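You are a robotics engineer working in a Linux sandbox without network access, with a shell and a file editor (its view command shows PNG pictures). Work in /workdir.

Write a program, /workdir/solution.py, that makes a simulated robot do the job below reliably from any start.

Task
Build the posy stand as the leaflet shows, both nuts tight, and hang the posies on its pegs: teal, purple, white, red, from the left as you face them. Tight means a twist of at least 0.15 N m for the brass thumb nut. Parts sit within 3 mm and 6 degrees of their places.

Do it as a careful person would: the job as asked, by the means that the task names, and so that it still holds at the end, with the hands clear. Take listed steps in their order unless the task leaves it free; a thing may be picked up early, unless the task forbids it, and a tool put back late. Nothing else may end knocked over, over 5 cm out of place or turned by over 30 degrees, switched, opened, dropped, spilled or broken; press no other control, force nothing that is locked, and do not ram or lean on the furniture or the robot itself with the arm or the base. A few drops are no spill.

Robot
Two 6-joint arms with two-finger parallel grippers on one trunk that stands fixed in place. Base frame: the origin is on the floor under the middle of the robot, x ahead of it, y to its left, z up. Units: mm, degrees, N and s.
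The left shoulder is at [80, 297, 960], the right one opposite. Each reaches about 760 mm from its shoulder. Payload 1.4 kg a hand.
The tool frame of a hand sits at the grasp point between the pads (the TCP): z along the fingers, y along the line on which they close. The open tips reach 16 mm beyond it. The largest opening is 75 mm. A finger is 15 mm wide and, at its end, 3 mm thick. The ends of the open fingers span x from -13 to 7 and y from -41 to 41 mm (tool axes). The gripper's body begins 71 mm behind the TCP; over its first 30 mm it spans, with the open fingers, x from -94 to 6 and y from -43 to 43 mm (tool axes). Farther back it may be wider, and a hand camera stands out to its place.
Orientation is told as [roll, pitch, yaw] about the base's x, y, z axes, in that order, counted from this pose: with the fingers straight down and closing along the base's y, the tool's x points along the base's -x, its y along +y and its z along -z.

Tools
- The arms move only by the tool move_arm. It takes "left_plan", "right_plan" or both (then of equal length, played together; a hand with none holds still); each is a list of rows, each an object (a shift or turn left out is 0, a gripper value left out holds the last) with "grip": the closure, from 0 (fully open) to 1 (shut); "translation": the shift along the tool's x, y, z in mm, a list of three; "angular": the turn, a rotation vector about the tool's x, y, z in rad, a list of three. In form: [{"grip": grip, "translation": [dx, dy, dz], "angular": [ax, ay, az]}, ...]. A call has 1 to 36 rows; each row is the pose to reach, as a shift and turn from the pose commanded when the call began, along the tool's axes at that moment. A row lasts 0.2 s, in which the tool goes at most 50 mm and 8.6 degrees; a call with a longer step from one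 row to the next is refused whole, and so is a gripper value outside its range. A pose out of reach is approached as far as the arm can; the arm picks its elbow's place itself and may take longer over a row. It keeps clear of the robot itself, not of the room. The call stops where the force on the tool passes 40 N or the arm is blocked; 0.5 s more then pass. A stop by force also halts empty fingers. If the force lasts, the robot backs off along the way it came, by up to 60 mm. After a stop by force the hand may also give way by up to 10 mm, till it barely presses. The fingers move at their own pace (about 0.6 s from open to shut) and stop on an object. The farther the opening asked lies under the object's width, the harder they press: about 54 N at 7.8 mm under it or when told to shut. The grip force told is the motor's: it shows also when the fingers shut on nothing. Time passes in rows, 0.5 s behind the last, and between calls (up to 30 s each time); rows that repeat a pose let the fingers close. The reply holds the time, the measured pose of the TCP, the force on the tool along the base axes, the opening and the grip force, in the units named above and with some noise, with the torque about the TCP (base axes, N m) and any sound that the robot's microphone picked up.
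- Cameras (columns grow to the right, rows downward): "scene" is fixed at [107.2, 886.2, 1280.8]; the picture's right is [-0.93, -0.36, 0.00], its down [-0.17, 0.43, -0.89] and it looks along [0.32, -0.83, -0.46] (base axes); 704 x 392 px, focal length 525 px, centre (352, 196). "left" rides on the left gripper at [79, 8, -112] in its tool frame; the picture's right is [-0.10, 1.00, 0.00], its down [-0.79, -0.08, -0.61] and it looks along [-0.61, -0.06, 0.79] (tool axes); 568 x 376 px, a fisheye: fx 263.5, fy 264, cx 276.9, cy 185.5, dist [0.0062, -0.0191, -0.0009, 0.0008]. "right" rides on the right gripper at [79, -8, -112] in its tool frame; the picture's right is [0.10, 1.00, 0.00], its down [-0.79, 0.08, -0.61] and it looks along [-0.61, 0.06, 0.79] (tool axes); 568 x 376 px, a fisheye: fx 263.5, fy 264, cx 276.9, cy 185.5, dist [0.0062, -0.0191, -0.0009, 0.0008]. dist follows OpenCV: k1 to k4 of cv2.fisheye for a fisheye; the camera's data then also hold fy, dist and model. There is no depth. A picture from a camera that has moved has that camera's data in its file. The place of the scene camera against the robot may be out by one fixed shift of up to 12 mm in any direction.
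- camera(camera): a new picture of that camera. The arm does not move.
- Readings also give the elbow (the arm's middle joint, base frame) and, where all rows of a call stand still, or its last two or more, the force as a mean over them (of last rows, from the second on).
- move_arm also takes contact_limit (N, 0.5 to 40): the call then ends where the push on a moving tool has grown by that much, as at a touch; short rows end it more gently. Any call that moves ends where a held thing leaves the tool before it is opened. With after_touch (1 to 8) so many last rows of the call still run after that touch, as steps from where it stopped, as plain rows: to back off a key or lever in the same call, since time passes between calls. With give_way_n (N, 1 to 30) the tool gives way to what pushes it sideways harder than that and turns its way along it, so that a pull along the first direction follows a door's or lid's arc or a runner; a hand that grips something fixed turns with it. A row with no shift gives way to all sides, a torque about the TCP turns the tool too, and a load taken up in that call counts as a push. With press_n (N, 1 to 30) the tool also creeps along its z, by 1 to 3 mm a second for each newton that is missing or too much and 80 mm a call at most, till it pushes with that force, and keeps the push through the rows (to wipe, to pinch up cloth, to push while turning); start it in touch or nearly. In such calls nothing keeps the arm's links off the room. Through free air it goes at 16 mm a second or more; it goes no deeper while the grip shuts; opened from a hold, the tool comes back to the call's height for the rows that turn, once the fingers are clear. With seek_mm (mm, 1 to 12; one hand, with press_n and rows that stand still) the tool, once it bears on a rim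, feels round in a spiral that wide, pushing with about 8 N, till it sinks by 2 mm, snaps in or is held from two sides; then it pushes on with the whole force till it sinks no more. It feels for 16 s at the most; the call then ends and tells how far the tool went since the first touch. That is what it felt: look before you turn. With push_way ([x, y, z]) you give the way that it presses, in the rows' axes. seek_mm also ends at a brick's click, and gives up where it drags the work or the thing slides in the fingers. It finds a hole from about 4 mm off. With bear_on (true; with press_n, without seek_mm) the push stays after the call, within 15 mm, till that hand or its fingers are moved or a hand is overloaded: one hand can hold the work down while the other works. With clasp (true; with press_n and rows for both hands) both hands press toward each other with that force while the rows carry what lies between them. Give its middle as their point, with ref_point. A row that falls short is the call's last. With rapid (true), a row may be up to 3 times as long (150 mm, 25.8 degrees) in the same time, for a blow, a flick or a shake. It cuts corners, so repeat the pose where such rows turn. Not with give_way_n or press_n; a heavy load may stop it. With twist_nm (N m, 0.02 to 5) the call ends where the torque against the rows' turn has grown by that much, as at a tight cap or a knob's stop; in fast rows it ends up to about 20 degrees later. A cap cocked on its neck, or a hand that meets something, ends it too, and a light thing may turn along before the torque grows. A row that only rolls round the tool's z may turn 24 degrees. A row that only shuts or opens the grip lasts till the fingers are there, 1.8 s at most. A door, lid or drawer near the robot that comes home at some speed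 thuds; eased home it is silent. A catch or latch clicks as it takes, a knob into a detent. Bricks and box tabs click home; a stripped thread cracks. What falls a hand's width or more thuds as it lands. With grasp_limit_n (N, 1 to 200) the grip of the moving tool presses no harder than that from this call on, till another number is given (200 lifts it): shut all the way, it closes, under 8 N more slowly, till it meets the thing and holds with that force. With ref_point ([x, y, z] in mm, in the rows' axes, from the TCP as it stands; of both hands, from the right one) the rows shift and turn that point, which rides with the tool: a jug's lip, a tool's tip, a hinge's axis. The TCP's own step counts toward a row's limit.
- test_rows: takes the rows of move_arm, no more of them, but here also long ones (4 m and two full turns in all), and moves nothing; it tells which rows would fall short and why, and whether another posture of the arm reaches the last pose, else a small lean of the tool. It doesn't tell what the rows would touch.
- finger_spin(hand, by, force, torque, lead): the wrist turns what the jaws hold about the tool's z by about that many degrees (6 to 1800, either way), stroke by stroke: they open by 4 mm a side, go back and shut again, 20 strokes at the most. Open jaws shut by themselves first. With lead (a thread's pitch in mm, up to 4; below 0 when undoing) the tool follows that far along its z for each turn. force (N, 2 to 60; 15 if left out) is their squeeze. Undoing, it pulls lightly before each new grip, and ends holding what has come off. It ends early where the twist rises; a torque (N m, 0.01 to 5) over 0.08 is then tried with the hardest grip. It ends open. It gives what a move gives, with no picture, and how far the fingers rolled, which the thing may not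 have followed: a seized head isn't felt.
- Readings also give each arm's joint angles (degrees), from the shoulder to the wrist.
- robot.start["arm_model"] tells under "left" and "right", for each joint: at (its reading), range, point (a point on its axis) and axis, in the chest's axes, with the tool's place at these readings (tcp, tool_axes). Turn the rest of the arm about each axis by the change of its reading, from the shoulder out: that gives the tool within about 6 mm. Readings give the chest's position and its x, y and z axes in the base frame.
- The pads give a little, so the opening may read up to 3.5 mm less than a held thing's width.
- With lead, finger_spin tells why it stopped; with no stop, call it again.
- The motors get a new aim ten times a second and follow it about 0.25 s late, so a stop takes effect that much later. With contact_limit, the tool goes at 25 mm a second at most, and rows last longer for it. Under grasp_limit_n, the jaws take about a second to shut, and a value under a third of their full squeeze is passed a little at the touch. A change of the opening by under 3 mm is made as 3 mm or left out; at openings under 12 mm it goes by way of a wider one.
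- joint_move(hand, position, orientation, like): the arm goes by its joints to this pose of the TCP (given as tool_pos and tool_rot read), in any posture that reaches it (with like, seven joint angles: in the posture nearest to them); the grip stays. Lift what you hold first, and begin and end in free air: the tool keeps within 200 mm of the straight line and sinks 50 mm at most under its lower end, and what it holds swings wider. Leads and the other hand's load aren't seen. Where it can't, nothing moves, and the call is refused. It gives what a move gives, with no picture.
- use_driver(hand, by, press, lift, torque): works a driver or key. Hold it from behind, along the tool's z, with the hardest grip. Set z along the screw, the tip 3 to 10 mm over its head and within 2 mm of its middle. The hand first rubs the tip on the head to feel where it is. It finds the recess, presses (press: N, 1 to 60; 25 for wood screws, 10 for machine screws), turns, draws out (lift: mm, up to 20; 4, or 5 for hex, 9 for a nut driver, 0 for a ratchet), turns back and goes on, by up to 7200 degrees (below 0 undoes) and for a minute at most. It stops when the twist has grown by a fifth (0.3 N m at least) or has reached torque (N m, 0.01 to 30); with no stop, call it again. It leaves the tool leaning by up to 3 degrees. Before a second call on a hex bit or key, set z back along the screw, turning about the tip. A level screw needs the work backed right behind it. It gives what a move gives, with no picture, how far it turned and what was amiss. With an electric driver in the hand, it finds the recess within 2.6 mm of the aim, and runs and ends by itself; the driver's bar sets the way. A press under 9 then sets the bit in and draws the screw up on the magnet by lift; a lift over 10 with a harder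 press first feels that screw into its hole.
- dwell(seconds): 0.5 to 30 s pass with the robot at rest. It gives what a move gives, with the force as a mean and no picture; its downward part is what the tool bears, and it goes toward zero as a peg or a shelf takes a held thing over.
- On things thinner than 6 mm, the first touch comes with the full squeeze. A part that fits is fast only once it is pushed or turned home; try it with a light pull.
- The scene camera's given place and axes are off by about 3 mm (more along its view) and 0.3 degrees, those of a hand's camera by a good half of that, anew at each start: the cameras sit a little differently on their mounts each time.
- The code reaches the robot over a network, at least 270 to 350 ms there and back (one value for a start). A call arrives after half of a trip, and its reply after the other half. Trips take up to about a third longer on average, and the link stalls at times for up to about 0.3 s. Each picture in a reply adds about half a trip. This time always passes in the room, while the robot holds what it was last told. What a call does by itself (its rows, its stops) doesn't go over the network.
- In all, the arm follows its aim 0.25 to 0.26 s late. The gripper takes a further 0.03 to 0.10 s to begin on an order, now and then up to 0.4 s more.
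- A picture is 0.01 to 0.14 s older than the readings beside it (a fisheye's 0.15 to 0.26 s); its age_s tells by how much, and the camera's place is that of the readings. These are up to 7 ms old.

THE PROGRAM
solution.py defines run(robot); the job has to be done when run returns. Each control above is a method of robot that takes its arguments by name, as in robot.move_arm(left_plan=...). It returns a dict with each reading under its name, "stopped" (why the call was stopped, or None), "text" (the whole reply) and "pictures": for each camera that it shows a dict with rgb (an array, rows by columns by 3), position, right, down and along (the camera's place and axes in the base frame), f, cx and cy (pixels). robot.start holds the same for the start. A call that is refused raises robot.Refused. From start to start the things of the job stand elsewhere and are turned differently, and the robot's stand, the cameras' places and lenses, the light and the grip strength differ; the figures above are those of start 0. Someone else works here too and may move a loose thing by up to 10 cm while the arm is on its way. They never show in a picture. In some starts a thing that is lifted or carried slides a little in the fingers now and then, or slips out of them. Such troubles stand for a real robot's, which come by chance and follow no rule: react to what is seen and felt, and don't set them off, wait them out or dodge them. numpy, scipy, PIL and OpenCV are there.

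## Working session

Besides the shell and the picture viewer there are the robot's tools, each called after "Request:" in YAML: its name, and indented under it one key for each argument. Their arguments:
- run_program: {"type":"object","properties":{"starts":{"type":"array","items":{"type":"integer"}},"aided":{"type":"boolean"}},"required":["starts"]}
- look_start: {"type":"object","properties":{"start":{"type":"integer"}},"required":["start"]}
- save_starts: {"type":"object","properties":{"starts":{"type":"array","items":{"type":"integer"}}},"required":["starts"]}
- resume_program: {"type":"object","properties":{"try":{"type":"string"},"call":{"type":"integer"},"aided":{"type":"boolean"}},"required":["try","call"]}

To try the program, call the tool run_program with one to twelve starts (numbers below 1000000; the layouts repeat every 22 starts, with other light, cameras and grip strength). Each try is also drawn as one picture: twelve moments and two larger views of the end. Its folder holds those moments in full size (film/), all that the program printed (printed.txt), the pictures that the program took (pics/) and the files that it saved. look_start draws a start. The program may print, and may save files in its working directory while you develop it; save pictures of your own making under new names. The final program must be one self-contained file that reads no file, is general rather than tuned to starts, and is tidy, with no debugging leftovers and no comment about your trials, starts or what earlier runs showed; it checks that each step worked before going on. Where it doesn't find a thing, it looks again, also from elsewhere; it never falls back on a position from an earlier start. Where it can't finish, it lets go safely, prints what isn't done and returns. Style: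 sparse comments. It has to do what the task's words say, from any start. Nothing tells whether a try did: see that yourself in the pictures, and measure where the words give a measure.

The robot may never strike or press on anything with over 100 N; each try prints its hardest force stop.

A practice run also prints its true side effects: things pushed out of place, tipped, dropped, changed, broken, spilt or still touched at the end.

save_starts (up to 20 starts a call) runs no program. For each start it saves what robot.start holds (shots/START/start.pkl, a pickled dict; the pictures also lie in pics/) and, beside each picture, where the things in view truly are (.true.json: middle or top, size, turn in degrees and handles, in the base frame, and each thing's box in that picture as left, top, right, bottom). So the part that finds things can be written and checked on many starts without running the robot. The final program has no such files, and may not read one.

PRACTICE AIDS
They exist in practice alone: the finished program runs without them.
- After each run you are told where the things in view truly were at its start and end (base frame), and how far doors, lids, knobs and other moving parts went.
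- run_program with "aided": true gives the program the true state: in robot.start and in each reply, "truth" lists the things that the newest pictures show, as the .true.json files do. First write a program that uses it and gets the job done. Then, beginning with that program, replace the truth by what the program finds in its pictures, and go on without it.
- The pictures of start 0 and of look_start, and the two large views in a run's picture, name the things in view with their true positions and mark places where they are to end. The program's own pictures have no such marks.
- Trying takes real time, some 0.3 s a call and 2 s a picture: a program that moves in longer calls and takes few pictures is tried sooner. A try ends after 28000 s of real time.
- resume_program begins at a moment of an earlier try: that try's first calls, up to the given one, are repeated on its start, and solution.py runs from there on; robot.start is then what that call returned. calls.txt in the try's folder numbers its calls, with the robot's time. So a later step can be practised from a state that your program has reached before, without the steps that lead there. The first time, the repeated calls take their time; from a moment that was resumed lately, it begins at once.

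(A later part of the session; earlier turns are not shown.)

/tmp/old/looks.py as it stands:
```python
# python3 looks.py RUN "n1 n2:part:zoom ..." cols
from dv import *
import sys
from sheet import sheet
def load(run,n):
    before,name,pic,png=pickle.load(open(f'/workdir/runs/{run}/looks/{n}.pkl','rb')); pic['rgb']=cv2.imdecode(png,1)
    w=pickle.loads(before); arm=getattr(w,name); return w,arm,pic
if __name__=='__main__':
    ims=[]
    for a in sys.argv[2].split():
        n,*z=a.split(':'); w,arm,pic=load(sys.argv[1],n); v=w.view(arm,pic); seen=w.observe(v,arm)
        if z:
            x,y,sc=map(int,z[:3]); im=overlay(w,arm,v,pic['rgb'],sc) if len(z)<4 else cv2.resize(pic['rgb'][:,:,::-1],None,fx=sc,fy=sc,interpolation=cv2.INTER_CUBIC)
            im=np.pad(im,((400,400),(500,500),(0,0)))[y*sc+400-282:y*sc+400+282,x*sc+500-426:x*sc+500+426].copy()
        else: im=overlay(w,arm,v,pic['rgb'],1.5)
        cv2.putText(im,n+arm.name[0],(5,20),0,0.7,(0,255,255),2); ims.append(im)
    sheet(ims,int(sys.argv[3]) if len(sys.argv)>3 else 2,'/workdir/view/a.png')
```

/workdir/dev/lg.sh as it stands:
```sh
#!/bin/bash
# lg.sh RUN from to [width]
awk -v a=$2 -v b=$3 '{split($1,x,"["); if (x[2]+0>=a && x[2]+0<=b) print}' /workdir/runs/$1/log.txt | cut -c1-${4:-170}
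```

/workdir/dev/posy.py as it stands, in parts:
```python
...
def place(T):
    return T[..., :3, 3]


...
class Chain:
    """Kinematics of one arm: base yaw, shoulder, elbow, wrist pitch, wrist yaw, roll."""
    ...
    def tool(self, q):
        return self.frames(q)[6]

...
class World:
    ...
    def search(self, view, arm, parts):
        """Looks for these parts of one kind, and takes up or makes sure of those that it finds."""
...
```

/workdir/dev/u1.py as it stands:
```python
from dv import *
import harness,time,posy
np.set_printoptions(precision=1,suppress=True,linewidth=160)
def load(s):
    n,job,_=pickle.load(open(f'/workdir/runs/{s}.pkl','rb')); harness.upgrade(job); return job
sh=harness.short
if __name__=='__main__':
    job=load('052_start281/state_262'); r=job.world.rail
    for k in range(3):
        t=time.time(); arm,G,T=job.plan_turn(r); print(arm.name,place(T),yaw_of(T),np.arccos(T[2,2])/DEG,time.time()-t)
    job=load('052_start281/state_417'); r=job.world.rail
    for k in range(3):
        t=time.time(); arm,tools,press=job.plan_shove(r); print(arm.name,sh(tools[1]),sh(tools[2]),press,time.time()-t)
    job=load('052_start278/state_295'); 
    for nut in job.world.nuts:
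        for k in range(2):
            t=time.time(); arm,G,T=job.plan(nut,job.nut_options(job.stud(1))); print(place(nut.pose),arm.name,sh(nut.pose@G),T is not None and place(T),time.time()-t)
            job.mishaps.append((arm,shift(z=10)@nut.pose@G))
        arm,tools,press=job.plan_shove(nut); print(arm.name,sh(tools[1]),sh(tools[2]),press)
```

Request:
run_program:
  starts: [336,337,338,339,340,341,342,343,344,345]
  aided: true

```text
start 336: the program ran to its end; ended at 644 s after 237 calls; force stops 0; side effects: none; picture: runs/066_start336/film.png
truly, at the start (base frame, mm): stand base middle [614.0, 98.0, 753.0], turned -98.0 degrees; square post middle [558.0, 304.0, 751.0], turned -87.0 degrees; square post middle [560.0, 367.0, 751.0], turned -98.0 degrees; peg rail middle [464.0, 97.0, 751.0], turned -91.0 degrees; teal posy middle [540.0, -235.0, 751.0], turned -87.0 degrees; purple posy middle [374.0, -197.0, 751.0], turned -82.0 degrees; white posy middle [380.0, -117.0, 751.0], turned -86.0 degrees; red posy middle [663.0, -139.0, 751.0], turned -63.0 degrees; brass thumb nut middle [350.0, 94.0, 747.0], turned 57.0 degrees; brass thumb nut middle [327.0, 181.0, 747.0], turned 91.0 degrees
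truly, at the end (base frame, mm): stand base middle [614.0, 99.0, 753.0], turned -98.0 degrees; square post middle [594.0, -35.0, 860.0], turned -97.0 degrees; square post middle [390.0, 247.0, 760.0], turned -130.0 degrees; peg rail middle [464.0, 97.0, 751.0], turned -91.0 degrees; teal posy middle [540.0, -235.0, 751.0], turned -87.0 degrees; purple posy middle [374.0, -197.0, 751.0], turned -82.0 degrees; white posy middle [380.0, -117.0, 751.0], turned -86.0 degrees; red posy middle [663.0, -139.0, 751.0], turned -63.0 degrees; brass thumb nut middle [350.0, 94.0, 747.0], turned 57.0 degrees; brass thumb nut middle [327.0, 181.0, 747.0], turned 91.0 degrees; red berry cluster middle [572.0, 567.0, 766.0], turned 169.0 degrees
[108 295] INJECT post at [352. 270. 933.]
[109 297] SETBACK in plant_post : the post slipped out
[236 639] FAILED can't find the post ["the rail isn't on the stand", "the post isn't on the stand", "the teal isn't on the stand", "the purple isn't on the stand", "the white isn't on the stand", "the red isn't on the stand", "the nut isn't on the stand", "the nut isn't on the stand", "a nut isn't tight", "a nut isn't tight"]
[237 644] END cpu 122

start 337: the program ran to its end; ended at 3072 s after 995 calls; force stops 0; side effects: none; picture: runs/066_start337/film.png
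truly, at the start (base frame, mm): stand base middle [648.0, 120.0, 753.0], turned 86.0 degrees; square post middle [512.0, 378.0, 751.0], turned -90.0 degrees; square post middle [686.0, 329.0, 751.0], turned -88.0 degrees; peg rail middle [405.0, 157.0, 751.0], turned -97.0 degrees; teal posy middle [493.0, -159.0, 751.0], turned -81.0 degrees; purple posy middle [301.0, -177.0, 751.0], turned -99.0 degrees; white posy middle [312.0, -58.0, 751.0], turned -103.0 degrees; red posy middle [499.0, -74.0, 751.0], turned -82.0 degrees; brass thumb nut middle [302.0, 16.0, 747.0], turned -65.0 degrees; brass thumb nut middle [237.0, 95.0, 747.0], turned 22.0 degrees
truly, at the end (base frame, mm): stand base middle [462.0, 131.0, 753.0], turned -76.0 degrees; square post middle [430.0, 263.0, 860.0], turned 101.0 degrees; square post middle [493.0, 1.0, 860.0], turned 102.0 degrees; peg rail middle [445.0, 127.0, 952.0], turned -76.0 degrees; teal posy middle [414.0, 212.0, 894.0], turned -62.0 degrees; purple posy middle [430.0, 154.0, 893.0], turned -77.0 degrees; white posy middle [443.0, 95.0, 894.0], turned -76.0 degrees; red posy middle [457.0, 37.0, 894.0], turned -75.0 degrees; brass thumb nut middle [430.0, 262.0, 970.0], turned 54.0 degrees; brass thumb nut middle [493.0, 1.0, 970.0], turned 86.0 degrees
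[196 572] INJECT rail at [316. 219. 866.]
[197 574] SETBACK in fit_rail : the rail slipped out
[219 647] INJECT rail at [ 267.  145. 1174.]
[220 649] SETBACK in fit_rail : the rail slipped out
[272 810] SETBACK in put_down : the right arm fell short
[356 1050] SETBACK in pick : missed the nut
[385 1163] INJECT nut at [286. -11. 814.]
[386 1164] SETBACK in put_down : the nut slipped out
[410 1252] INJECT nut at [284.   9. 802.]
[411 1254] SETBACK in put_down : the nut slipped out
[450 1379] SETBACK in put_down : the right arm fell short
[702 2140] INJECT nut at [279. 139. 832.]
[703 2141] SETBACK in put_down : the nut slipped out
[994 3064] DONE
[995 3072] END cpu 245

start 338: the program ran to its end; ended at 2536 s after 850 calls; force stops 0; side effects: none; picture: runs/066_start338/film.png
truly, at the start (base frame, mm): stand base middle [523.0, 57.0, 753.0], turned 91.0 degrees; square post middle [488.0, 256.0, 751.0], turned -88.0 degrees; square post middle [586.0, 349.0, 751.0], turned -65.0 degrees; peg rail middle [422.0, 34.0, 751.0], turned 91.0 degrees; teal posy middle [527.0, -263.0, 751.0], turned -110.0 degrees; purple posy middle [338.0, -256.0, 751.0], turned -82.0 degrees; white posy middle [304.0, -157.0, 751.0], turned -94.0 degrees; red posy middle [461.0, -170.0, 751.0], turned -84.0 degrees; brass thumb nut middle [303.0, 38.0, 747.0], turned 42.0 degrees; brass thumb nut middle [327.0, -30.0, 747.0], turned 37.0 degrees
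truly, at the end (base frame, mm): stand base middle [448.0, 103.0, 753.0], turned -83.0 degrees; square post middle [432.0, 237.0, 861.0], turned 94.0 degrees; square post middle [463.0, -30.0, 860.0], turned 94.0 degrees; peg rail middle [430.0, 102.0, 952.0], turned -83.0 degrees; teal posy middle [409.0, 190.0, 894.0], turned -82.0 degrees; purple posy middle [415.0, 130.0, 894.0], turned -83.0 degrees; white posy middle [425.0, 71.0, 894.0], turned -83.0 degrees; red posy middle [431.0, 11.0, 894.0], turned -84.0 degrees; brass thumb nut middle [432.0, 237.0, 970.0], turned 111.0 degrees; brass thumb nut middle [463.0, -30.0, 970.0], turned -28.0 degrees; red berry cluster middle [522.0, 517.0, 766.0], turned 169.0 degrees; cream rose middle [522.0, 593.0, 766.0], turned 132.0 degrees; teal succulent middle [600.0, 517.0, 765.0], turned -117.0 degrees
[219 631] SETBACK in confirm : the rail isn't where it was
[245 718] INJECT rail at [ 350.  297. 1088.]
[246 719] SETBACK in fit_rail : the rail slipped out
[731 2172] INJECT white at [ 425. -165.  926.]
[732 2173] SETBACK in hang : the white slipped out
[849 2528] DONE
[850 2536] END cpu 188

start 339: the program ran to its end; ended at 2402 s after 774 calls; force stops 0; side effects: none; picture: runs/066_start339/film.png
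truly, at the start (base frame, mm): stand base middle [515.0, 105.0, 753.0], turned -98.0 degrees; square post middle [513.0, 319.0, 751.0], turned -85.0 degrees; square post middle [432.0, 405.0, 751.0], turned -80.0 degrees; peg rail middle [327.0, 142.0, 751.0], turned -80.0 degrees; teal posy middle [461.0, -209.0, 751.0], turned -97.0 degrees; purple posy middle [247.0, -214.0, 751.0], turned -102.0 degrees; white posy middle [293.0, -116.0, 751.0], turned -89.0 degrees; red posy middle [458.0, -113.0, 751.0], turned -88.0 degrees; brass thumb nut middle [230.0, 45.0, 747.0], turned 103.0 degrees; brass thumb nut middle [211.0, -45.0, 747.0], turned -104.0 degrees; red berry cluster middle [472.0, 567.0, 766.0], turned 169.0 degrees; posy stand leaflet middle [776.0, 207.0, 873.0], turned -98.0 degrees
truly, at the end (base frame, mm): stand base middle [465.0, 100.0, 753.0], turned -87.0 degrees; square post middle [457.0, 235.0, 860.0], turned -89.0 degrees; square post middle [473.0, -35.0, 860.0], turned 91.0 degrees; peg rail middle [448.0, 100.0, 952.0], turned -86.0 degrees; teal posy middle [438.0, 189.0, 893.0], turned -85.0 degrees; purple posy middle [439.0, 129.0, 893.0], turned -86.0 degrees; white posy middle [440.0, 69.0, 894.0], turned -85.0 degrees; red posy middle [442.0, 9.0, 894.0], turned -87.0 degrees; brass thumb nut middle [457.0, 235.0, 970.0], turned -158.0 degrees; brass thumb nut middle [473.0, -34.0, 970.0], turned 111.0 degrees; red berry cluster middle [472.0, 567.0, 766.0], turned 169.0 degrees; cream rose middle [472.0, 643.0, 766.0], turned 132.0 degrees; teal succulent middle [550.0, 567.0, 765.0], turned -117.0 degrees; drilled board middle [550.0, 605.0, 749.0], turned -90.0 degrees; cream rose middle [550.0, 643.0, 766.0], turned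 -154.0 degrees
[45 155] INJECT post at [415. 459. 902.]
[46 157] SETBACK in plant_post : the post slipped out
[63 211] INJECT post at [474. 115. 950.]
[64 212] SETBACK in plant_post : the post slipped out
[82 268] SETBACK in pick : the post slipped out
[100 314] INJECT post at [445. 179. 842.]
[101 316] SETBACK in plant_post : the post slipped out
[119 372] INJECT post at [428.  68. 943.]
[120 373] SETBACK in plant_post : the post slipped out
[139 436] INJECT post at [392.  20. 820.]
[140 437] SETBACK in put_down : the post slipped out
[181 552] SETBACK in confirm : the post isn't where it was
[773 2394] DONE
[774 2402] END cpu 171

start 340: the program ran to its end; ended at 1064 s after 372 calls; force stops 0; side effects: none; picture: runs/066_start340/film.png
truly, at the start (base frame, mm): stand base middle [660.0, 166.0, 753.0], turned 97.0 degrees; square post middle [576.0, 365.0, 751.0], turned -94.0 degrees; square post middle [578.0, 456.0, 751.0], turned -72.0 degrees; peg rail middle [509.0, 130.0, 751.0], turned -76.0 degrees; teal posy middle [552.0, -176.0, 751.0], turned -85.0 degrees; purple posy middle [350.0, -178.0, 751.0], turned -82.0 degrees; white posy middle [339.0, -66.0, 751.0], turned -122.0 degrees; red posy middle [530.0, -95.0, 751.0], turned -86.0 degrees; brass thumb nut middle [403.0, 142.0, 747.0], turned 149.0 degrees; brass thumb nut middle [400.0, 77.0, 747.0], turned -81.0 degrees
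truly, at the end (base frame, mm): stand base middle [657.0, 166.0, 753.0], turned 97.0 degrees; square post middle [673.0, 32.0, 860.0], turned -83.0 degrees; square post middle [642.0, 300.0, 860.0], turned -84.0 degrees; peg rail middle [447.0, 373.0, 751.0], turned -8.0 degrees; teal posy middle [552.0, -176.0, 751.0], turned -85.0 degrees; purple posy middle [350.0, -178.0, 751.0], turned -82.0 degrees; white posy middle [339.0, -66.0, 751.0], turned -122.0 degrees; red posy middle [536.0, 562.0, 751.0], turned -134.0 degrees; brass thumb nut middle [386.0, 264.0, 747.0], turned -170.0 degrees; brass thumb nut middle [316.0, 122.0, 747.0], turned 179.0 degrees; red berry cluster middle [572.0, 617.0, 766.0], turned 169.0 degrees
[151 422] INJECT nut at [325. 119. 807.]
[152 424] SETBACK in put_down : the nut slipped out
[176 499] INJECT nut at [363. 264. 808.]
[177 500] SETBACK in put_down : the nut slipped out
[198 561] INJECT red at [526.  10. 914.]
[199 562] SETBACK in put_down : the red slipped out
[224 641] INJECT red at [436. 438. 845.]
[225 642] SETBACK in put_down : the red slipped out
[371 1059] FAILED can't find the red ["the rail isn't on the stand", "the teal isn't on the stand", "the purple isn't on the stand", "the white isn't on the stand", "the red isn't on the stand", "the nut isn't on the stand", "the nut isn't on the stand", "a nut isn't tight", "a nut isn't tight"]
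[372 1063] END cpu 132

start 341: the program ran to its end; ended at 2426 s after 751 calls; force stops 0; side effects: ps nut on the floor; picture: runs/066_start341/film.png
truly, at the start (base frame, mm): stand base middle [531.0, 146.0, 753.0], turned -85.0 degrees; square post middle [598.0, 364.0, 751.0], turned -84.0 degrees; square post middle [566.0, 452.0, 751.0], turned -74.0 degrees; peg rail middle [394.0, 133.0, 751.0], turned -102.0 degrees; teal posy middle [507.0, -148.0, 751.0], turned -79.0 degrees; purple posy middle [335.0, -146.0, 751.0], turned -93.0 degrees; white posy middle [338.0, -70.0, 751.0], turned -88.0 degrees; red posy middle [504.0, -70.0, 751.0], turned -90.0 degrees; brass thumb nut middle [296.0, 72.0, 747.0], turned 119.0 degrees; brass thumb nut middle [285.0, 21.0, 747.0], turned -109.0 degrees
truly, at the end (base frame, mm): stand base middle [466.0, 70.0, 753.0], turned -85.0 degrees; square post middle [455.0, 205.0, 861.0], turned -86.0 degrees; square post middle [477.0, -64.0, 861.0], turned -178.0 degrees; peg rail middle [450.0, 70.0, 952.0], turned -85.0 degrees; teal posy middle [507.0, -148.0, 751.0], turned -79.0 degrees; purple posy middle [335.0, -146.0, 751.0], turned -93.0 degrees; white posy middle [338.0, -70.0, 751.0], turned -88.0 degrees; red posy middle [358.0, 458.0, 751.0], turned -96.0 degrees; brass thumb nut middle [477.0, -64.0, 970.0], turned 132.0 degrees; red berry cluster middle [522.0, 617.0, 766.0], turned 169.0 degrees; cream rose middle [522.0, 693.0, 766.0], turned 132.0 degrees
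[173 536] INJECT post at [388. 396. 804.]
[174 538] SETBACK in plant_post : the post slipped out
[322 963] SETBACK in confirm : the rail isn't where it was
[386 1165] INJECT nut at [267. -12. 827.]
[387 1166] SETBACK in start_nut : the nut slipped out
[592 1830] INJECT nut at [200. 127. 962.]
[593 1832] SETBACK in start_nut : the nut slipped out
[750 2419] FAILED can't find the nut ["the teal isn't on the stand", "the purple isn't on the stand", "the white isn't on the stand", "the red isn't on the stand", "the nut isn't on the stand", "a nut isn't tight"]
[751 2426] END cpu 296

start 342: the program ran to its end; ended at 2773 s after 915 calls; force stops 0; side effects: none; picture: runs/066_start342/film.png
truly, at the start (base frame, mm): stand base middle [470.0, 95.0, 753.0], turned -99.0 degrees; square post middle [528.0, 312.0, 751.0], turned -93.0 degrees; square post middle [517.0, 411.0, 751.0], turned -71.0 degrees; peg rail middle [317.0, 127.0, 751.0], turned -82.0 degrees; teal posy middle [479.0, -207.0, 751.0], turned -105.0 degrees; purple posy middle [242.0, -205.0, 751.0], turned -74.0 degrees; white posy middle [299.0, -81.0, 751.0], turned -93.0 degrees; red posy middle [458.0, -115.0, 751.0], turned -92.0 degrees; brass thumb nut middle [236.0, 8.0, 747.0], turned -171.0 degrees; brass thumb nut middle [191.0, 56.0, 747.0], turned 111.0 degrees; red berry cluster middle [472.0, 567.0, 766.0], turned 169.0 degrees; teal succulent middle [550.0, 567.0, 765.0], turned -117.0 degrees
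truly, at the end (base frame, mm): stand base middle [458.0, 84.0, 753.0], turned -90.0 degrees; square post middle [458.0, 219.0, 860.0], turned 89.0 degrees; square post middle [460.0, -51.0, 860.0], turned -92.0 degrees; peg rail middle [442.0, 85.0, 952.0], turned -90.0 degrees; teal posy middle [432.0, 175.0, 894.0], turned -90.0 degrees; purple posy middle [445.0, 115.0, 891.0], turned -92.0 degrees; white posy middle [454.0, -91.0, 763.0], turned -100.0 degrees; red posy middle [463.0, -122.0, 749.0], turned -73.0 degrees; brass thumb nut middle [459.0, -51.0, 970.0], turned 66.0 degrees; brass thumb nut middle [458.0, 219.0, 970.0], turned 48.0 degrees; red berry cluster middle [472.0, 567.0, 766.0], turned 169.0 degrees; cream rose middle [472.0, 643.0, 766.0], turned 132.0 degrees; teal succulent middle [550.0, 567.0, 765.0], turned -117.0 degrees; drilled board middle [550.0, 605.0, 749.0], turned -90.0 degrees
[107 317] INJECT post at [332. 348. 861.]
[108 318] SETBACK in plant_post : the post slipped out
[566 1755] SETBACK in confirm : the teal isn't where it was
[687 2104] INJECT white at [ 297. -207.  902.]
[688 2106] SETBACK in hang : the white slipped out
[770 2338] INJECT white at [ 394. -109.  947.]
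[771 2340] SETBACK in hang : the white slipped out
[914 2766] FAILED can't find the white ["the white isn't on the stand", "the red isn't on the stand"]
[915 2773] END cpu 206

start 343: the program ran to its end; ended at 2818 s after 947 calls; force stops 0; side effects: none; picture: runs/066_start343/film.png
truly, at the start (base frame, mm): stand base middle [578.0, 161.0, 753.0], turned -108.0 degrees; square post middle [563.0, 356.0, 751.0], turned -90.0 degrees; square post middle [533.0, 423.0, 751.0], turned -83.0 degrees; peg rail middle [386.0, 203.0, 751.0], turned -94.0 degrees; teal posy middle [511.0, -165.0, 751.0], turned -103.0 degrees; purple posy middle [304.0, -146.0, 751.0], turned -84.0 degrees; white posy middle [294.0, -32.0, 751.0], turned -105.0 degrees; red posy middle [526.0, -73.0, 751.0], turned -93.0 degrees; brass thumb nut middle [312.0, 308.0, 747.0], turned 10.0 degrees; brass thumb nut middle [266.0, 97.0, 747.0], turned 161.0 degrees
truly, at the end (base frame, mm): stand base middle [457.0, 73.0, 753.0], turned -88.0 degrees; square post middle [452.0, 208.0, 860.0], turned -90.0 degrees; square post middle [462.0, -62.0, 860.0], turned -90.0 degrees; peg rail middle [439.0, 73.0, 952.0], turned -88.0 degrees; teal posy middle [426.0, 163.0, 894.0], turned -88.0 degrees; purple posy middle [428.0, 103.0, 894.0], turned -88.0 degrees; white posy middle [430.0, 43.0, 894.0], turned -87.0 degrees; red posy middle [432.0, -17.0, 894.0], turned -87.0 degrees; brass thumb nut middle [452.0, 208.0, 970.0], turned 60.0 degrees; brass thumb nut middle [462.0, -62.0, 970.0], turned 49.0 degrees; red berry cluster middle [522.0, 617.0, 766.0], turned 169.0 degrees
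[134 376] INJECT rail at [414. 244. 809.]
[135 377] SETBACK in put_down : the rail slipped out
[176 490] SETBACK in confirm : the red isn't where it was
[198 564] INJECT red at [420.  84. 808.]
[199 566] SETBACK in put_down : the red slipped out
[465 1373] INJECT nut at [368. 223. 988.]
[466 1374] SETBACK in start_nut : the nut slipped out
[747 2221] INJECT purple at [ 339. -105.  982.]
[748 2223] SETBACK in hang : the purple slipped out
[779 2328] INJECT purple at [286. 151. 985.]
[780 2329] SETBACK in put_down : the purple slipped out
[906 2674] SETBACK in confirm : the red isn't where it was
[946 2812] DONE
[947 2818] END cpu 207

start 344: the program ran to its end; ended at 2897 s after 966 calls; force stops 0; side effects: none; picture: runs/066_start344/film.png
truly, at the start (base frame, mm): stand base middle [544.0, 55.0, 753.0], turned 104.0 degrees; square post middle [511.0, 256.0, 751.0], turned -88.0 degrees; square post middle [552.0, 358.0, 751.0], turned -76.0 degrees; peg rail middle [381.0, 26.0, 751.0], turned -76.0 degrees; teal posy middle [496.0, -247.0, 751.0], turned -80.0 degrees; purple posy middle [241.0, -280.0, 751.0], turned -92.0 degrees; white posy middle [282.0, -190.0, 751.0], turned -87.0 degrees; red posy middle [454.0, -170.0, 751.0], turned -90.0 degrees; brass thumb nut middle [205.0, 136.0, 747.0], turned -51.0 degrees; brass thumb nut middle [208.0, -66.0, 747.0], turned -57.0 degrees; red berry cluster middle [472.0, 517.0, 766.0], turned 169.0 degrees; teal succulent middle [550.0, 517.0, 765.0], turned -117.0 degrees
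truly, at the end (base frame, mm): stand base middle [439.0, 58.0, 753.0], turned -93.0 degrees; square post middle [446.0, 192.0, 861.0], turned -6.0 degrees; square post middle [431.0, -77.0, 861.0], turned 84.0 degrees; peg rail middle [421.0, 59.0, 952.0], turned -93.0 degrees; teal posy middle [414.0, 149.0, 894.0], turned -90.0 degrees; purple posy middle [412.0, 90.0, 894.0], turned -94.0 degrees; white posy middle [408.0, 30.0, 894.0], turned -92.0 degrees; red posy middle [407.0, -30.0, 894.0], turned -102.0 degrees; brass thumb nut middle [446.0, 192.0, 970.0], turned 38.0 degrees; brass thumb nut middle [431.0, -76.0, 970.0], turned -25.0 degrees; red berry cluster middle [472.0, 517.0, 766.0], turned 169.0 degrees; cream rose middle [472.0, 593.0, 766.0], turned 132.0 degrees; teal succulent middle [550.0, 517.0, 765.0], turned -117.0 degrees; drilled board middle [550.0, 555.0, 749.0], turned -90.0 degrees; cream rose middle [550.0, 593.0, 766.0], turned -154.0 degrees
[99 271] INJECT post at [422. 256. 901.]
[100 272] SETBACK in plant_post : the post slipped out
[116 313] SETBACK in confirm : the post isn't where it was
[150 407] INJECT post at [438. 296. 818.]
[151 409] SETBACK in plant_post : the post slipped out
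[263 736] INJECT rail at [441. 295. 885.]
[264 737] SETBACK in fit_rail : the rail slipped out
[288 822] INJECT rail at [526. 334. 845.]
[289 823] SETBACK in fit_rail : the rail slipped out
[312 900] INJECT rail at [448. 379. 805.]
[313 902] SETBACK in put_down : the rail slipped out
[593 1785] SETBACK in put_down : no free way for the left arm
[965 2892] DONE
[966 2897] END cpu 257

start 345: the program ran to its end; ended at 3136 s after 1041 calls; force stops 0; side effects: none; picture: runs/066_start345/film.png
truly, at the start (base frame, mm): stand base middle [554.0, 114.0, 753.0], turned 97.0 degrees; square post middle [519.0, 317.0, 751.0], turned -91.0 degrees; square post middle [594.0, 374.0, 751.0], turned -85.0 degrees; peg rail middle [434.0, 121.0, 751.0], turned -87.0 degrees; teal posy middle [524.0, -215.0, 751.0], turned -77.0 degrees; purple posy middle [302.0, -210.0, 751.0], turned -104.0 degrees; white posy middle [328.0, -111.0, 751.0], turned -105.0 degrees; red posy middle [552.0, -121.0, 751.0], turned -92.0 degrees; brass thumb nut middle [302.0, 39.0, 747.0], turned -51.0 degrees; brass thumb nut middle [226.0, -88.0, 747.0], turned 7.0 degrees
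truly, at the end (base frame, mm): stand base middle [472.0, 91.0, 753.0], turned -77.0 degrees; square post middle [441.0, 223.0, 860.0], turned 100.0 degrees; square post middle [502.0, -40.0, 860.0], turned 101.0 degrees; peg rail middle [455.0, 87.0, 952.0], turned -77.0 degrees; teal posy middle [428.0, 173.0, 893.0], turned -68.0 degrees; purple posy middle [437.0, 114.0, 894.0], turned -78.0 degrees; white posy middle [457.0, 57.0, 893.0], turned -77.0 degrees; red posy middle [466.0, -3.0, 894.0], turned -77.0 degrees; brass thumb nut middle [441.0, 223.0, 970.0], turned -22.0 degrees; brass thumb nut middle [502.0, -40.0, 970.0], turned -128.0 degrees; teal succulent middle [600.0, 567.0, 765.0], turned -117.0 degrees
[58 179] SETBACK in confirm : the post isn't where it was
[231 651] INJECT rail at [442. 381. 873.]
[232 652] SETBACK in fit_rail : the rail slipped out
[253 720] INJECT rail at [ 424.  208. 1050.]
[254 722] SETBACK in fit_rail : the rail slipped out
[405 1223] INJECT rail at [475. 341. 824.]
[406 1224] SETBACK in fit_rail : the rail slipped out
[461 1408] INJECT rail at [367. 378. 836.]
[462 1409] SETBACK in fit_rail : the rail slipped out
[483 1477] INJECT rail at [376. 497. 895.]
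[484 1479] SETBACK in fit_rail : the rail slipped out
[1040 3130] DONE
[1041 3136] END cpu 302
```

```bash
cd /workdir/dev; export OMP_NUM_THREADS=1 OPENBLAS_NUM_THREADS=1; ./lg.sh 066_start336 109 236 150 | grep -v "play\|> insp" | head -30; echo; ./lg.sh 066_start342 771 914 150 | grep -v "play\|> insp" | grep -v " look " | head -30; cat lk.py
```

```text
[109 297] SETBACK in plant_post : the post slipped out
[109 297] > review
[109 297] > expect post
[113 309] look right base+0.98/0.95 post+0.94/0.85 1.0s
[117 322] look left base+0.98/0.91 rail+0.94/0.81 post+0.99/0.89 teal+0.68/0.70 white+0.98/0.96 red!0.54/0.66 nut+0.96/0.95 nut+0.91/0.85 2.0s
[120 333] look left base+0.93/0.76 rail+0.90/0.81 red+0.83/0.87 nut+0.89/0.82 nut+1.00/1.00 2.3s
[123 341] look left base+0.96/0.92 rail+0.93/0.81 teal+0.76/0.81 purple+0.86/0.91 white+0.94/0.93 nut+0.98/0.96 nut+0.97/0.94 2.1s
[123 341]    post known [386. 263. 762.] yaw -36 tilt 32 | true ([390.0, 247.0, 760.0], -130.0, 87)
[126 349] look left base+0.98/0.95 rail+0.92/0.69 post+0.93/0.66 teal+0.73/0.77 purple+0.97/0.94 white+0.86/0.74 nut+0.80/0.74 nut+0.72/0.64 2.6s
[129 358] look left base+0.93/0.79 purple+1.00/1.00 nut+0.91/0.86 nut+0.92/0.87 2.2s
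[132 364] look left base+0.98/0.88 rail+0.90/0.88 nut+0.97/0.96 nut+0.93/0.89 1.5s
[132 364]    post known [387. 263. 760.] yaw -36 tilt 40 | true ([390.0, 247.0, 760.0], -130.0, 87)
[135 372] look left base+0.97/0.93 rail+0.92/0.66 post+0.82/0.71 teal+0.85/0.81 purple+0.92/0.89 white+0.88/0.82 nut+0.73/0.60 nut+0.68/0.53 1.9s
[138 377] look left base+0.93/0.80 rail+0.93/0.70 post+0.92/0.82 teal+0.81/0.77 purple+0.97/0.97 white+0.95/0.90 nut+0.75/0.63 nut+0.75/0.64 1.8s
[141 384] look left base+0.87/0.51 rail+0.94/0.73 post+0.98/0.97 post+0.76/0.64 teal+0.79/0.78 purple+0.97/0.95 white+0.89/0.78 red+0.86/0.77 nut+1.00
[144 390] look left base+0.96/0.84 rail+0.95/0.84 post+0.98/0.89 teal+0.85/0.85 white+1.00/1.00 red+0.88/0.85 1.8s
[147 396] look left base+0.99/0.96 rail+0.95/0.89 post+1.00/1.00 teal+0.72/0.75 white+0.89/0.85 red+0.70/0.79 nut+0.85/0.74 nut+1.00/1.00 1.4s
[147 396]    post known [388. 263. 757.] yaw -36 tilt 15 | true ([390.0, 247.0, 760.0], -130.0, 87)
[150 403] look left base+0.82/0.51 rail+0.92/0.70 post+0.98/0.88 teal+0.80/0.82 white+1.00/1.00 red+0.77/0.75 nut+0.72/0.63 nut+0.91/0.85 2.8s
[150 403]    post DROPPED [388. 264. 751.] yaw -36 tilt 0 | true ([390.0, 247.0, 760.0], -130.0, 87)
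[153 412] look left base+0.98/0.92 rail+0.91/0.83 nut+0.96/0.94 nut+0.88/0.83 1.8s
[153 412]    post known [388. 265. 755.] yaw -36 tilt 4 | true ([390.0, 247.0, 760.0], -130.0, 87)
[156 419] look left base+0.79/0.47 rail+0.93/0.80 post+0.99/0.82 teal+0.69/0.72 white+1.00/1.00 red+0.75/0.73 nut+0.96/0.91 nut+0.81/0.70 3.0s
[156 419]    post DROPPED [388. 265. 751.] yaw -36 tilt 0 | true ([390.0, 247.0, 760.0], -130.0, 87)
[159 428] look left base+0.99/0.96 rail+0.96/0.88 post+1.00/1.00 teal+0.80/0.81 purple+0.83/0.74 white+0.86/0.78 red+0.86/0.88 nut+0.84/0.74 nut+0.77/
[159 428]    post known [536. 616. 759.] yaw 84 tilt 14 | true ([390.0, 247.0, 760.0], -130.0, 87)
[162 438] look left  2.0s
[162 438]    post DROPPED [536. 617. 751.] yaw 84 tilt 0 | true ([390.0, 247.0, 760.0], -130.0, 87)
[165 446] look left base+0.95/0.89 rail+0.92/0.77 post+1.00/1.00 teal+0.69/0.74 white+0.77/0.77 red+0.65/0.71 nut+0.97/0.97 nut+0.99/0.98 1.3s
[165 446]    post known [387. 263. 754.] yaw -36 tilt 7 | true ([390.0, 247.0, 760.0], -130.0, 87)

[771 2340] SETBACK in hang : the white slipped out
[771 2340] > review
[771 2340] > expect rail post post teal purple nut nut
[789 2392]    white known [434. -76. 721.] yaw -21 tilt 36 | true ([454.0, -91.0, 763.0], -100.0, 92)
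[792 2400]    white DROPPED [429. -74. 751.] yaw -21 tilt 0 | true ([454.0, -91.0, 763.0], -100.0, 92)
[863 2601]    white known [436. -72. 755.] yaw -25 tilt 6 | true ([454.0, -91.0, 763.0], -100.0, 92)
[870 2621]    white DROPPED [441. -50. 751.] yaw -36 tilt 0 | true ([454.0, -91.0, 763.0], -100.0, 92)
[911 2757]    white known [430. -72. 731.] yaw -20 tilt 21 | true ([454.0, -91.0, 763.0], -100.0, 92)
[914 2766]    white known [418. -87. 759.] yaw 2 tilt 37 | true ([454.0, -91.0, 763.0], -100.0, 92)
[914 2766] FAILED can't find the white ["the white isn't on the stand", "the red isn't on the stand"]
# python3 lk.py "RUN/n[:x:y:zoom[:raw]] ..." cols [scale]
from looks import *
ims=[]; s0=float(sys.argv[3]) if len(sys.argv)>3 else 1.5
for a in sys.argv[1].split():
    rn,*z=a.split(':'); run,n=rn.split('/'); run=[r.split('/')[-1] for r in glob.glob('/workdir/runs/*'+run)][-1]
    w,arm,pic=load(run,n); v=w.view(arm,pic); seen=w.observe(v,arm)
    W,Hh=int(568*s0),int(376*s0)
    if len(z)>1:
        x,y,sc=map(int,z[:3]); im=overlay(w,arm,v,pic['rgb'],sc) if len(z)<4 else cv2.resize(pic['rgb'][:,:,::-1],None,fx=sc,fy=sc,interpolation=cv2.INTER_CUBIC)
        im=np.pad(im,((500,500),(500,500),(0,0)))[y*sc+500-Hh//2:y*sc+500-Hh//2+Hh,x*sc+500-W//2:x*sc+500-W//2+W].copy()
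    elif z: im=cv2.resize(np.uint8(np.clip({'r':pic['rgb'],'b':v.rgb,'w':np.dstack([v.wood*255]*3)}[z[0]],0,255))[:,:,::-1],(W,Hh),interpolation=cv2.INTER_CUBIC)
    else: im=overlay(w,arm,v,pic['rgb'],s0)
    cv2.putText(im,rn+arm.name[0],(5,20),0,0.6,(0,255,255),2); ims.append(im)
sheet(ims,int(sys.argv[2]),'/workdir/view/a.png')
```

```bash
cd /workdir/dev; export OMP_NUM_THREADS=1 OPENBLAS_NUM_THREADS=1; python3 lk.py "066_start336/123 066_start336/147 066_start336/153 066_start342/789 066_start342/863 066_start342/914" 2 1.3
```

```text
(no output)
```

View /workdir/view/a.png

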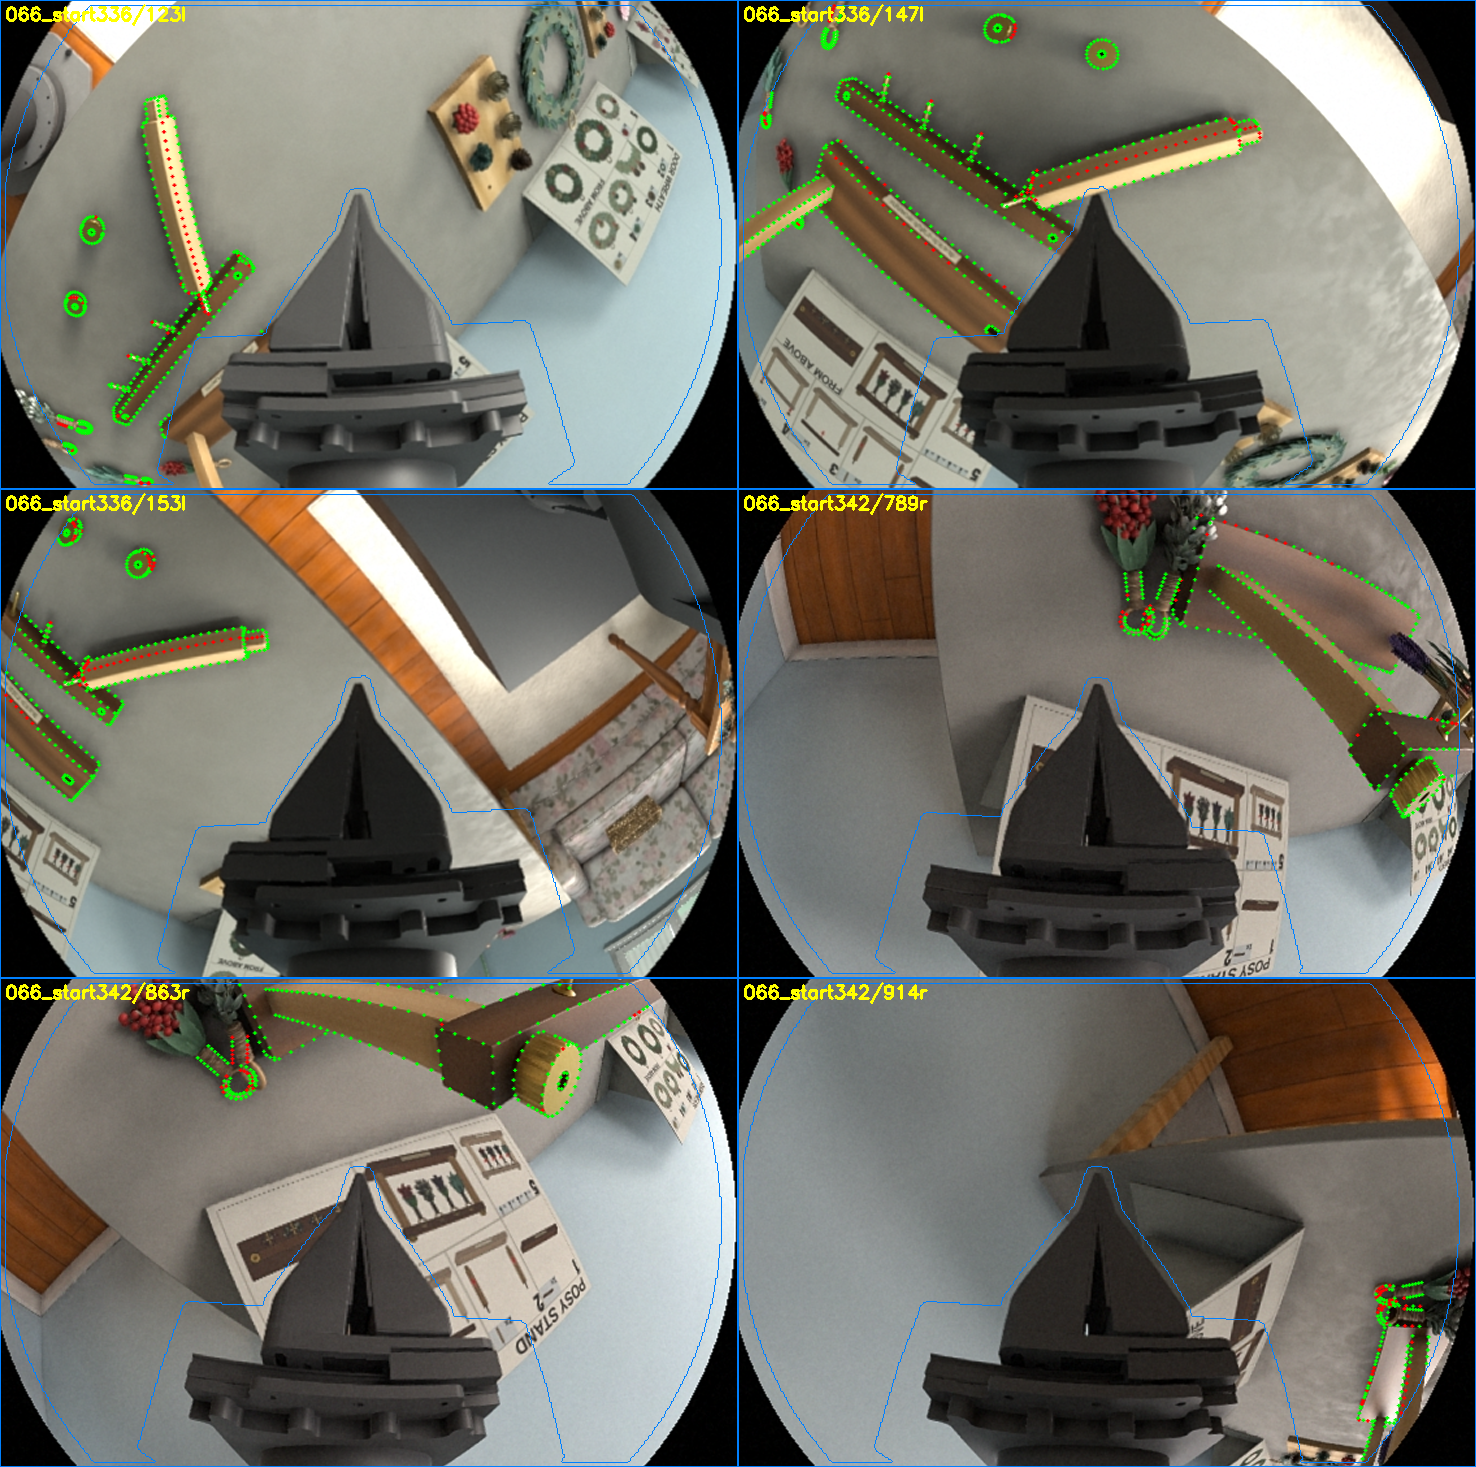

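```bash
cd /workdir/runs; python3 - <<'X'
import glob,re
n=0;runs=0;per=[]
for f in sorted(glob.glob('0[3-6]*/log.txt')):
    L=open(f).read().split('\n')
    if not L[0].startswith('[0 '): continue
    runs+=1; k=0
    for i,l in enumerate(L):
        if 'SETBACK' in l and 'slipped' in l and not any('INJECT' in x for x in L[max(0,i-5):i]):
            plays=[x for x in L[max(0,i-60):i] if '  play' in x]
            g=max(j for j,x in enumerate(plays[:-1]) if re.search(r'play \w+ 2 ',x) and plays[-1].split()[3]==x.split()[3])
            m=re.search(r'play (\w+) (\d+) \[(.*?)\]',plays[-1]); k+=1
            print(f[:12],l.split('in ')[1][:34].ljust(34),'plays',len(plays)-1-g,'rows',m[2],[round(float(v)) for v in m[3].split()[:3]],'dt',int(l.split()[1][:-1])-int(plays[g].split()[1][:-1]))
    per.append(k)
import collections; print(runs,collections.Counter(per))
X
```

```text
035_start220 put_down : the rail slipped out    plays 2 rows 21 [400, 329, 809] dt 6
035_start220 hang : the purple slipped out      plays 2 rows 76 [397, -156, 905] dt 11
035_start224 pick : the purple slipped out      plays 1 rows 9 [323, -308, 797] dt 2
035_start234 pick : the post slipped out        plays 1 rows 10 [496, 256, 803] dt 3
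035_start234 pick : the rail slipped out        plays 1 rows 10 [389, 323, 807] dt 2
035_start236 pick : the rail slipped out        plays 1 rows 10 [434, 39, 804] dt 3
035_start236 pick : the rail slipped out        plays 1 rows 10 [281, 123, 795] dt 2
042_start244 put_down : the rail slipped out    plays 2 rows 63 [388, -30, 818] dt 5Traceback (most recent call last):
  File "<stdin>", line 10, in <module>
ValueError: max() iterable argument is empty
```

```bash
cd /workdir/runs; python3 - <<'X'
import glob,re
n=0;runs=0;per=[]
for f in sorted(glob.glob('0[3-6]*/log.txt')):
    L=open(f).read().split('\n')
    if not L[0].startswith('[0 '): continue
    runs+=1; k=0
    for i,l in enumerate(L):
        if 'SETBACK' in l and 'slipped' in l and not any('INJECT' in x for x in L[max(0,i-5):i]):
            plays=[x for x in L[max(0,i-160):i] if '  play' in x]; plays=[x for x in plays if x.split()[3]==plays[-1].split()[3]]
            g=max([j for j,x in enumerate(plays[:-1]) if re.search(r'play \w+ 2 ',x)],default=0)
            m=re.search(r'play (\w+) (\d+) \[(.*?)\]',plays[-1]); k+=1
            if f>'042_start244': print(f[:3],f[9:12],l.split('in ')[1][:22].ljust(22),'p',len(plays)-1-g,'r',m[2],*[round(float(v)) for v in m[3].split()[:3]],'dt',int(l.split()[1][:-1])-int(plays[g].split()[1][:-1]))
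    per.append(k)
import collections; print(runs,collections.Counter(per))
X
```

```text
042 244 put_down : the rail sl p 2 r 63 388 -30 818 dt 5
042 247 put_down : the post sl p 20 r 56 372 228 818 dt 128
045 254 pick : the post slippe p 1 r 9 402 402 802 dt 2
045 254 plant_post : the post  p 2 r 115 388 391 840 dt 8
045 254 put_down : the post sl p 2 r 15 423 323 790 dt 7
045 254 pick : the post slippe p 1 r 10 432 322 805 dt 3
045 254 plant_post : the post  p 2 r 62 446 355 955 dt 11
045 254 pick : the rail slippe p 1 r 10 353 73 799 dt 2
045 254 put_down : the teal sl p 2 r 11 478 -222 803 dt 5
045 256 hang : the purple slip p 2 r 57 291 -277 830 dt 7
045 259 pick : the nut slipped p 1 r 10 342 26 801 dt 2
045 259 put_down : the teal sl p 2 r 64 538 -248 813 dt 4
045 261 start_nut : the nut sl p 2 r 79 314 143 955 dt 10
045 269 hang : the teal slippe p 2 r 61 313 -20 985 dt 12
051 264 hang : the purple slip p 2 r 105 363 -193 854 dt 9
051 264 hang : the white slipp p 2 r 70 297 -126 827 dt 6
051 270 pick : the red slipped p 1 r 10 670 -142 798 dt 3
051 272 pick : the red slipped p 1 r 9 413 -207 798 dt 2
051 274 pick : the nut slipped p 1 r 9 393 80 796 dt 2
051 274 fit_rail : the rail sl p 2 r 34 512 318 889 dt 17
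051 274 pick : the rail slippe p 1 r 10 527 338 796 dt 2
051 274 put_down : the red sli p 2 r 19 387 -152 805 dt 7
052 279 pick : the post slippe p 1 r 10 430 364 806 dt 4
052 280 plant_post : the post  p 2 r 44 393 240 892 dt 7
052 280 plant_post : the post  p 2 r 64 434 247 862 dt 7
052 281 pick : the rail slippe p 1 r 9 308 136 805 dt 2
052 281 pick : the rail slippe p 1 r 10 313 139 807 dt 2
052 282 pick : the post slippe p 1 r 10 571 326 804 dt 3
052 282 start_nut : the nut sl p 2 r 40 344 -78 878 dt 7
052 282 pick : the teal slippe p 1 r 10 586 -197 804 dt 3
052 291 pick : the post slippe p 1 r 10 536 219 805 dt 2
056 292 pick : the post slippe p 1 r 10 431 311 798 dt 2
056 293 pick : the post slippe p 1 r 10 674 324 805 dt 3
056 293 fit_rail : the rail sl p 2 r 50 442 379 844 dt 14
056 294 pick : the post slippe p 1 r 9 415 324 804 dt 2
056 294 pick : the purple slip p 1 r 9 358 -258 805 dt 3
056 296 pick : the post slippe p 1 r 10 364 355 796 dt 2
056 296 plant_post : the post  p 2 r 60 506 376 873 dt 9
056 297 put_down : the white s p 2 r 7 358 -158 803 dt 4
056 298 put_down : the teal sl p 2 r 20 472 -202 806 dt 6
056 299 pick : the post slippe p 1 r 10 445 422 804 dt 2
057 300 pick : the white slipp p 1 r 9 288 -201 803 dt 3
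057 301 put_down : the post sl p 2 r 19 474 375 803 dt 7
062 308 pick : the white slipp p 1 r 9 372 -210 801 dt 2
065 329 pick : the post slippe p 1 r 10 461 377 793 dt 2
065 329 start_nut : the nut sl p 2 r 38 287 168 875 dt 7
066 339 pick : the post slippe p 1 r 10 428 218 816 dt 2
105 Counter({0: 73, 1: 18, 2: 11, 7: 1, 4: 1, 3: 1})
```

```bash
cd /workdir/dev; export OMP_NUM_THREADS=1 OPENBLAS_NUM_THREADS=1; cat > o3.py <<'X'
from u1 import *
import glob,collections
ch={'left':Chain((60,300,960)),'right':Chain((60,-300,960))}
S=collections.defaultdict(list)
for f in sorted(glob.glob('/workdir/runs/0[56]*/motion.pkl')):
    for n,name,q0,c0,path,q1,held in pickle.load(open(f,'rb')):
        if held and len(path)>14:
            P=place(ch[name].tool(path)); k=held if held in('post','rail','nut') else 'posy'
            if norm(P[0]-P[-1])>60 or np.ptp(P,axis=0).max()>60:
                S[k].append((P[:,0].min(),min(P[0,0],P[-1,0])-P[:,0].min(),P[:,2].max()-max(P[0,2],P[-1,2]),P[:,2].max(),np.abs(P[:,1]-60).max(),len(path),np.mean(P[:,0]<240)))
for k,v in S.items():
    v=np.array(v); print(k,len(v)); 
    for nm,c,ps in (('min x',0,(1,5,15,50)),('dip',1,(99,95,85,50)),('rise',2,(99,95,85,50)),('top',3,(99,95,85,50)),('|y-60|',4,(99,95,85,50)),('rows',5,(99,95,85,50))): print('  ',nm,np.percentile(v[:,c],ps).round())
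    print('   share of rows x<240',v[:,6].mean().round(3))
X
python3 o3.py; python3 - <<'X'
import json,glob
for s in (0,1,11,12,13,17):
    for f in glob.glob(f'/workdir/shots/{s}/pics/*.true.json'):
        t=json.load(open(f)); t=t if isinstance(t,list) else t.get('things',t)
        for x in t:
            if 'table' in x['name'] or 'bench' in x['name'] or 'leaflet' in x['name']: print(s,x['name'],x.get('centre') or x.get('top'),x.get('size'))
X
```

```text
post 235
   min x [269. 288. 329. 380.]
   dip [160. 110.  78.   0.]
   rise [190. 147. 103.  25.]
   top [1096. 1052. 1001.  920.]
   |y-60| [404. 395. 355. 302.]
   rows [101.  83.  71.  52.]
   share of rows x<240 0.0
rail 141
   min x [220. 243. 269. 334.]
   dip [158. 124.  94.  19.]
   rise [300. 234. 154.  50.]
   top [1296. 1199. 1123. 1035.]
   |y-60| [455. 389. 343. 277.]
   rows [93. 81. 68. 47.]
   share of rows x<240 0.004
nut 156
   min x [188. 200. 222. 259.]
   dip [111.  81.  47.   0.]
   rise [196. 143.  82.  32.]
   top [1213. 1143. 1100. 1046.]
   |y-60| [358. 278. 242. 165.]
   rows [88. 74. 61. 48.]
   share of rows x<240 0.086
posy 377
   min x [219. 235. 261. 304.]
   dip [112.  87.  65.  18.]
   rise [403. 315. 191.  52.]
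   top [1247. 1176. 1098.  976.]
   |y-60| [477. 411. 358. 265.]
   rows [112.  95.  79.  56.]
   share of rows x<240 0.006
```

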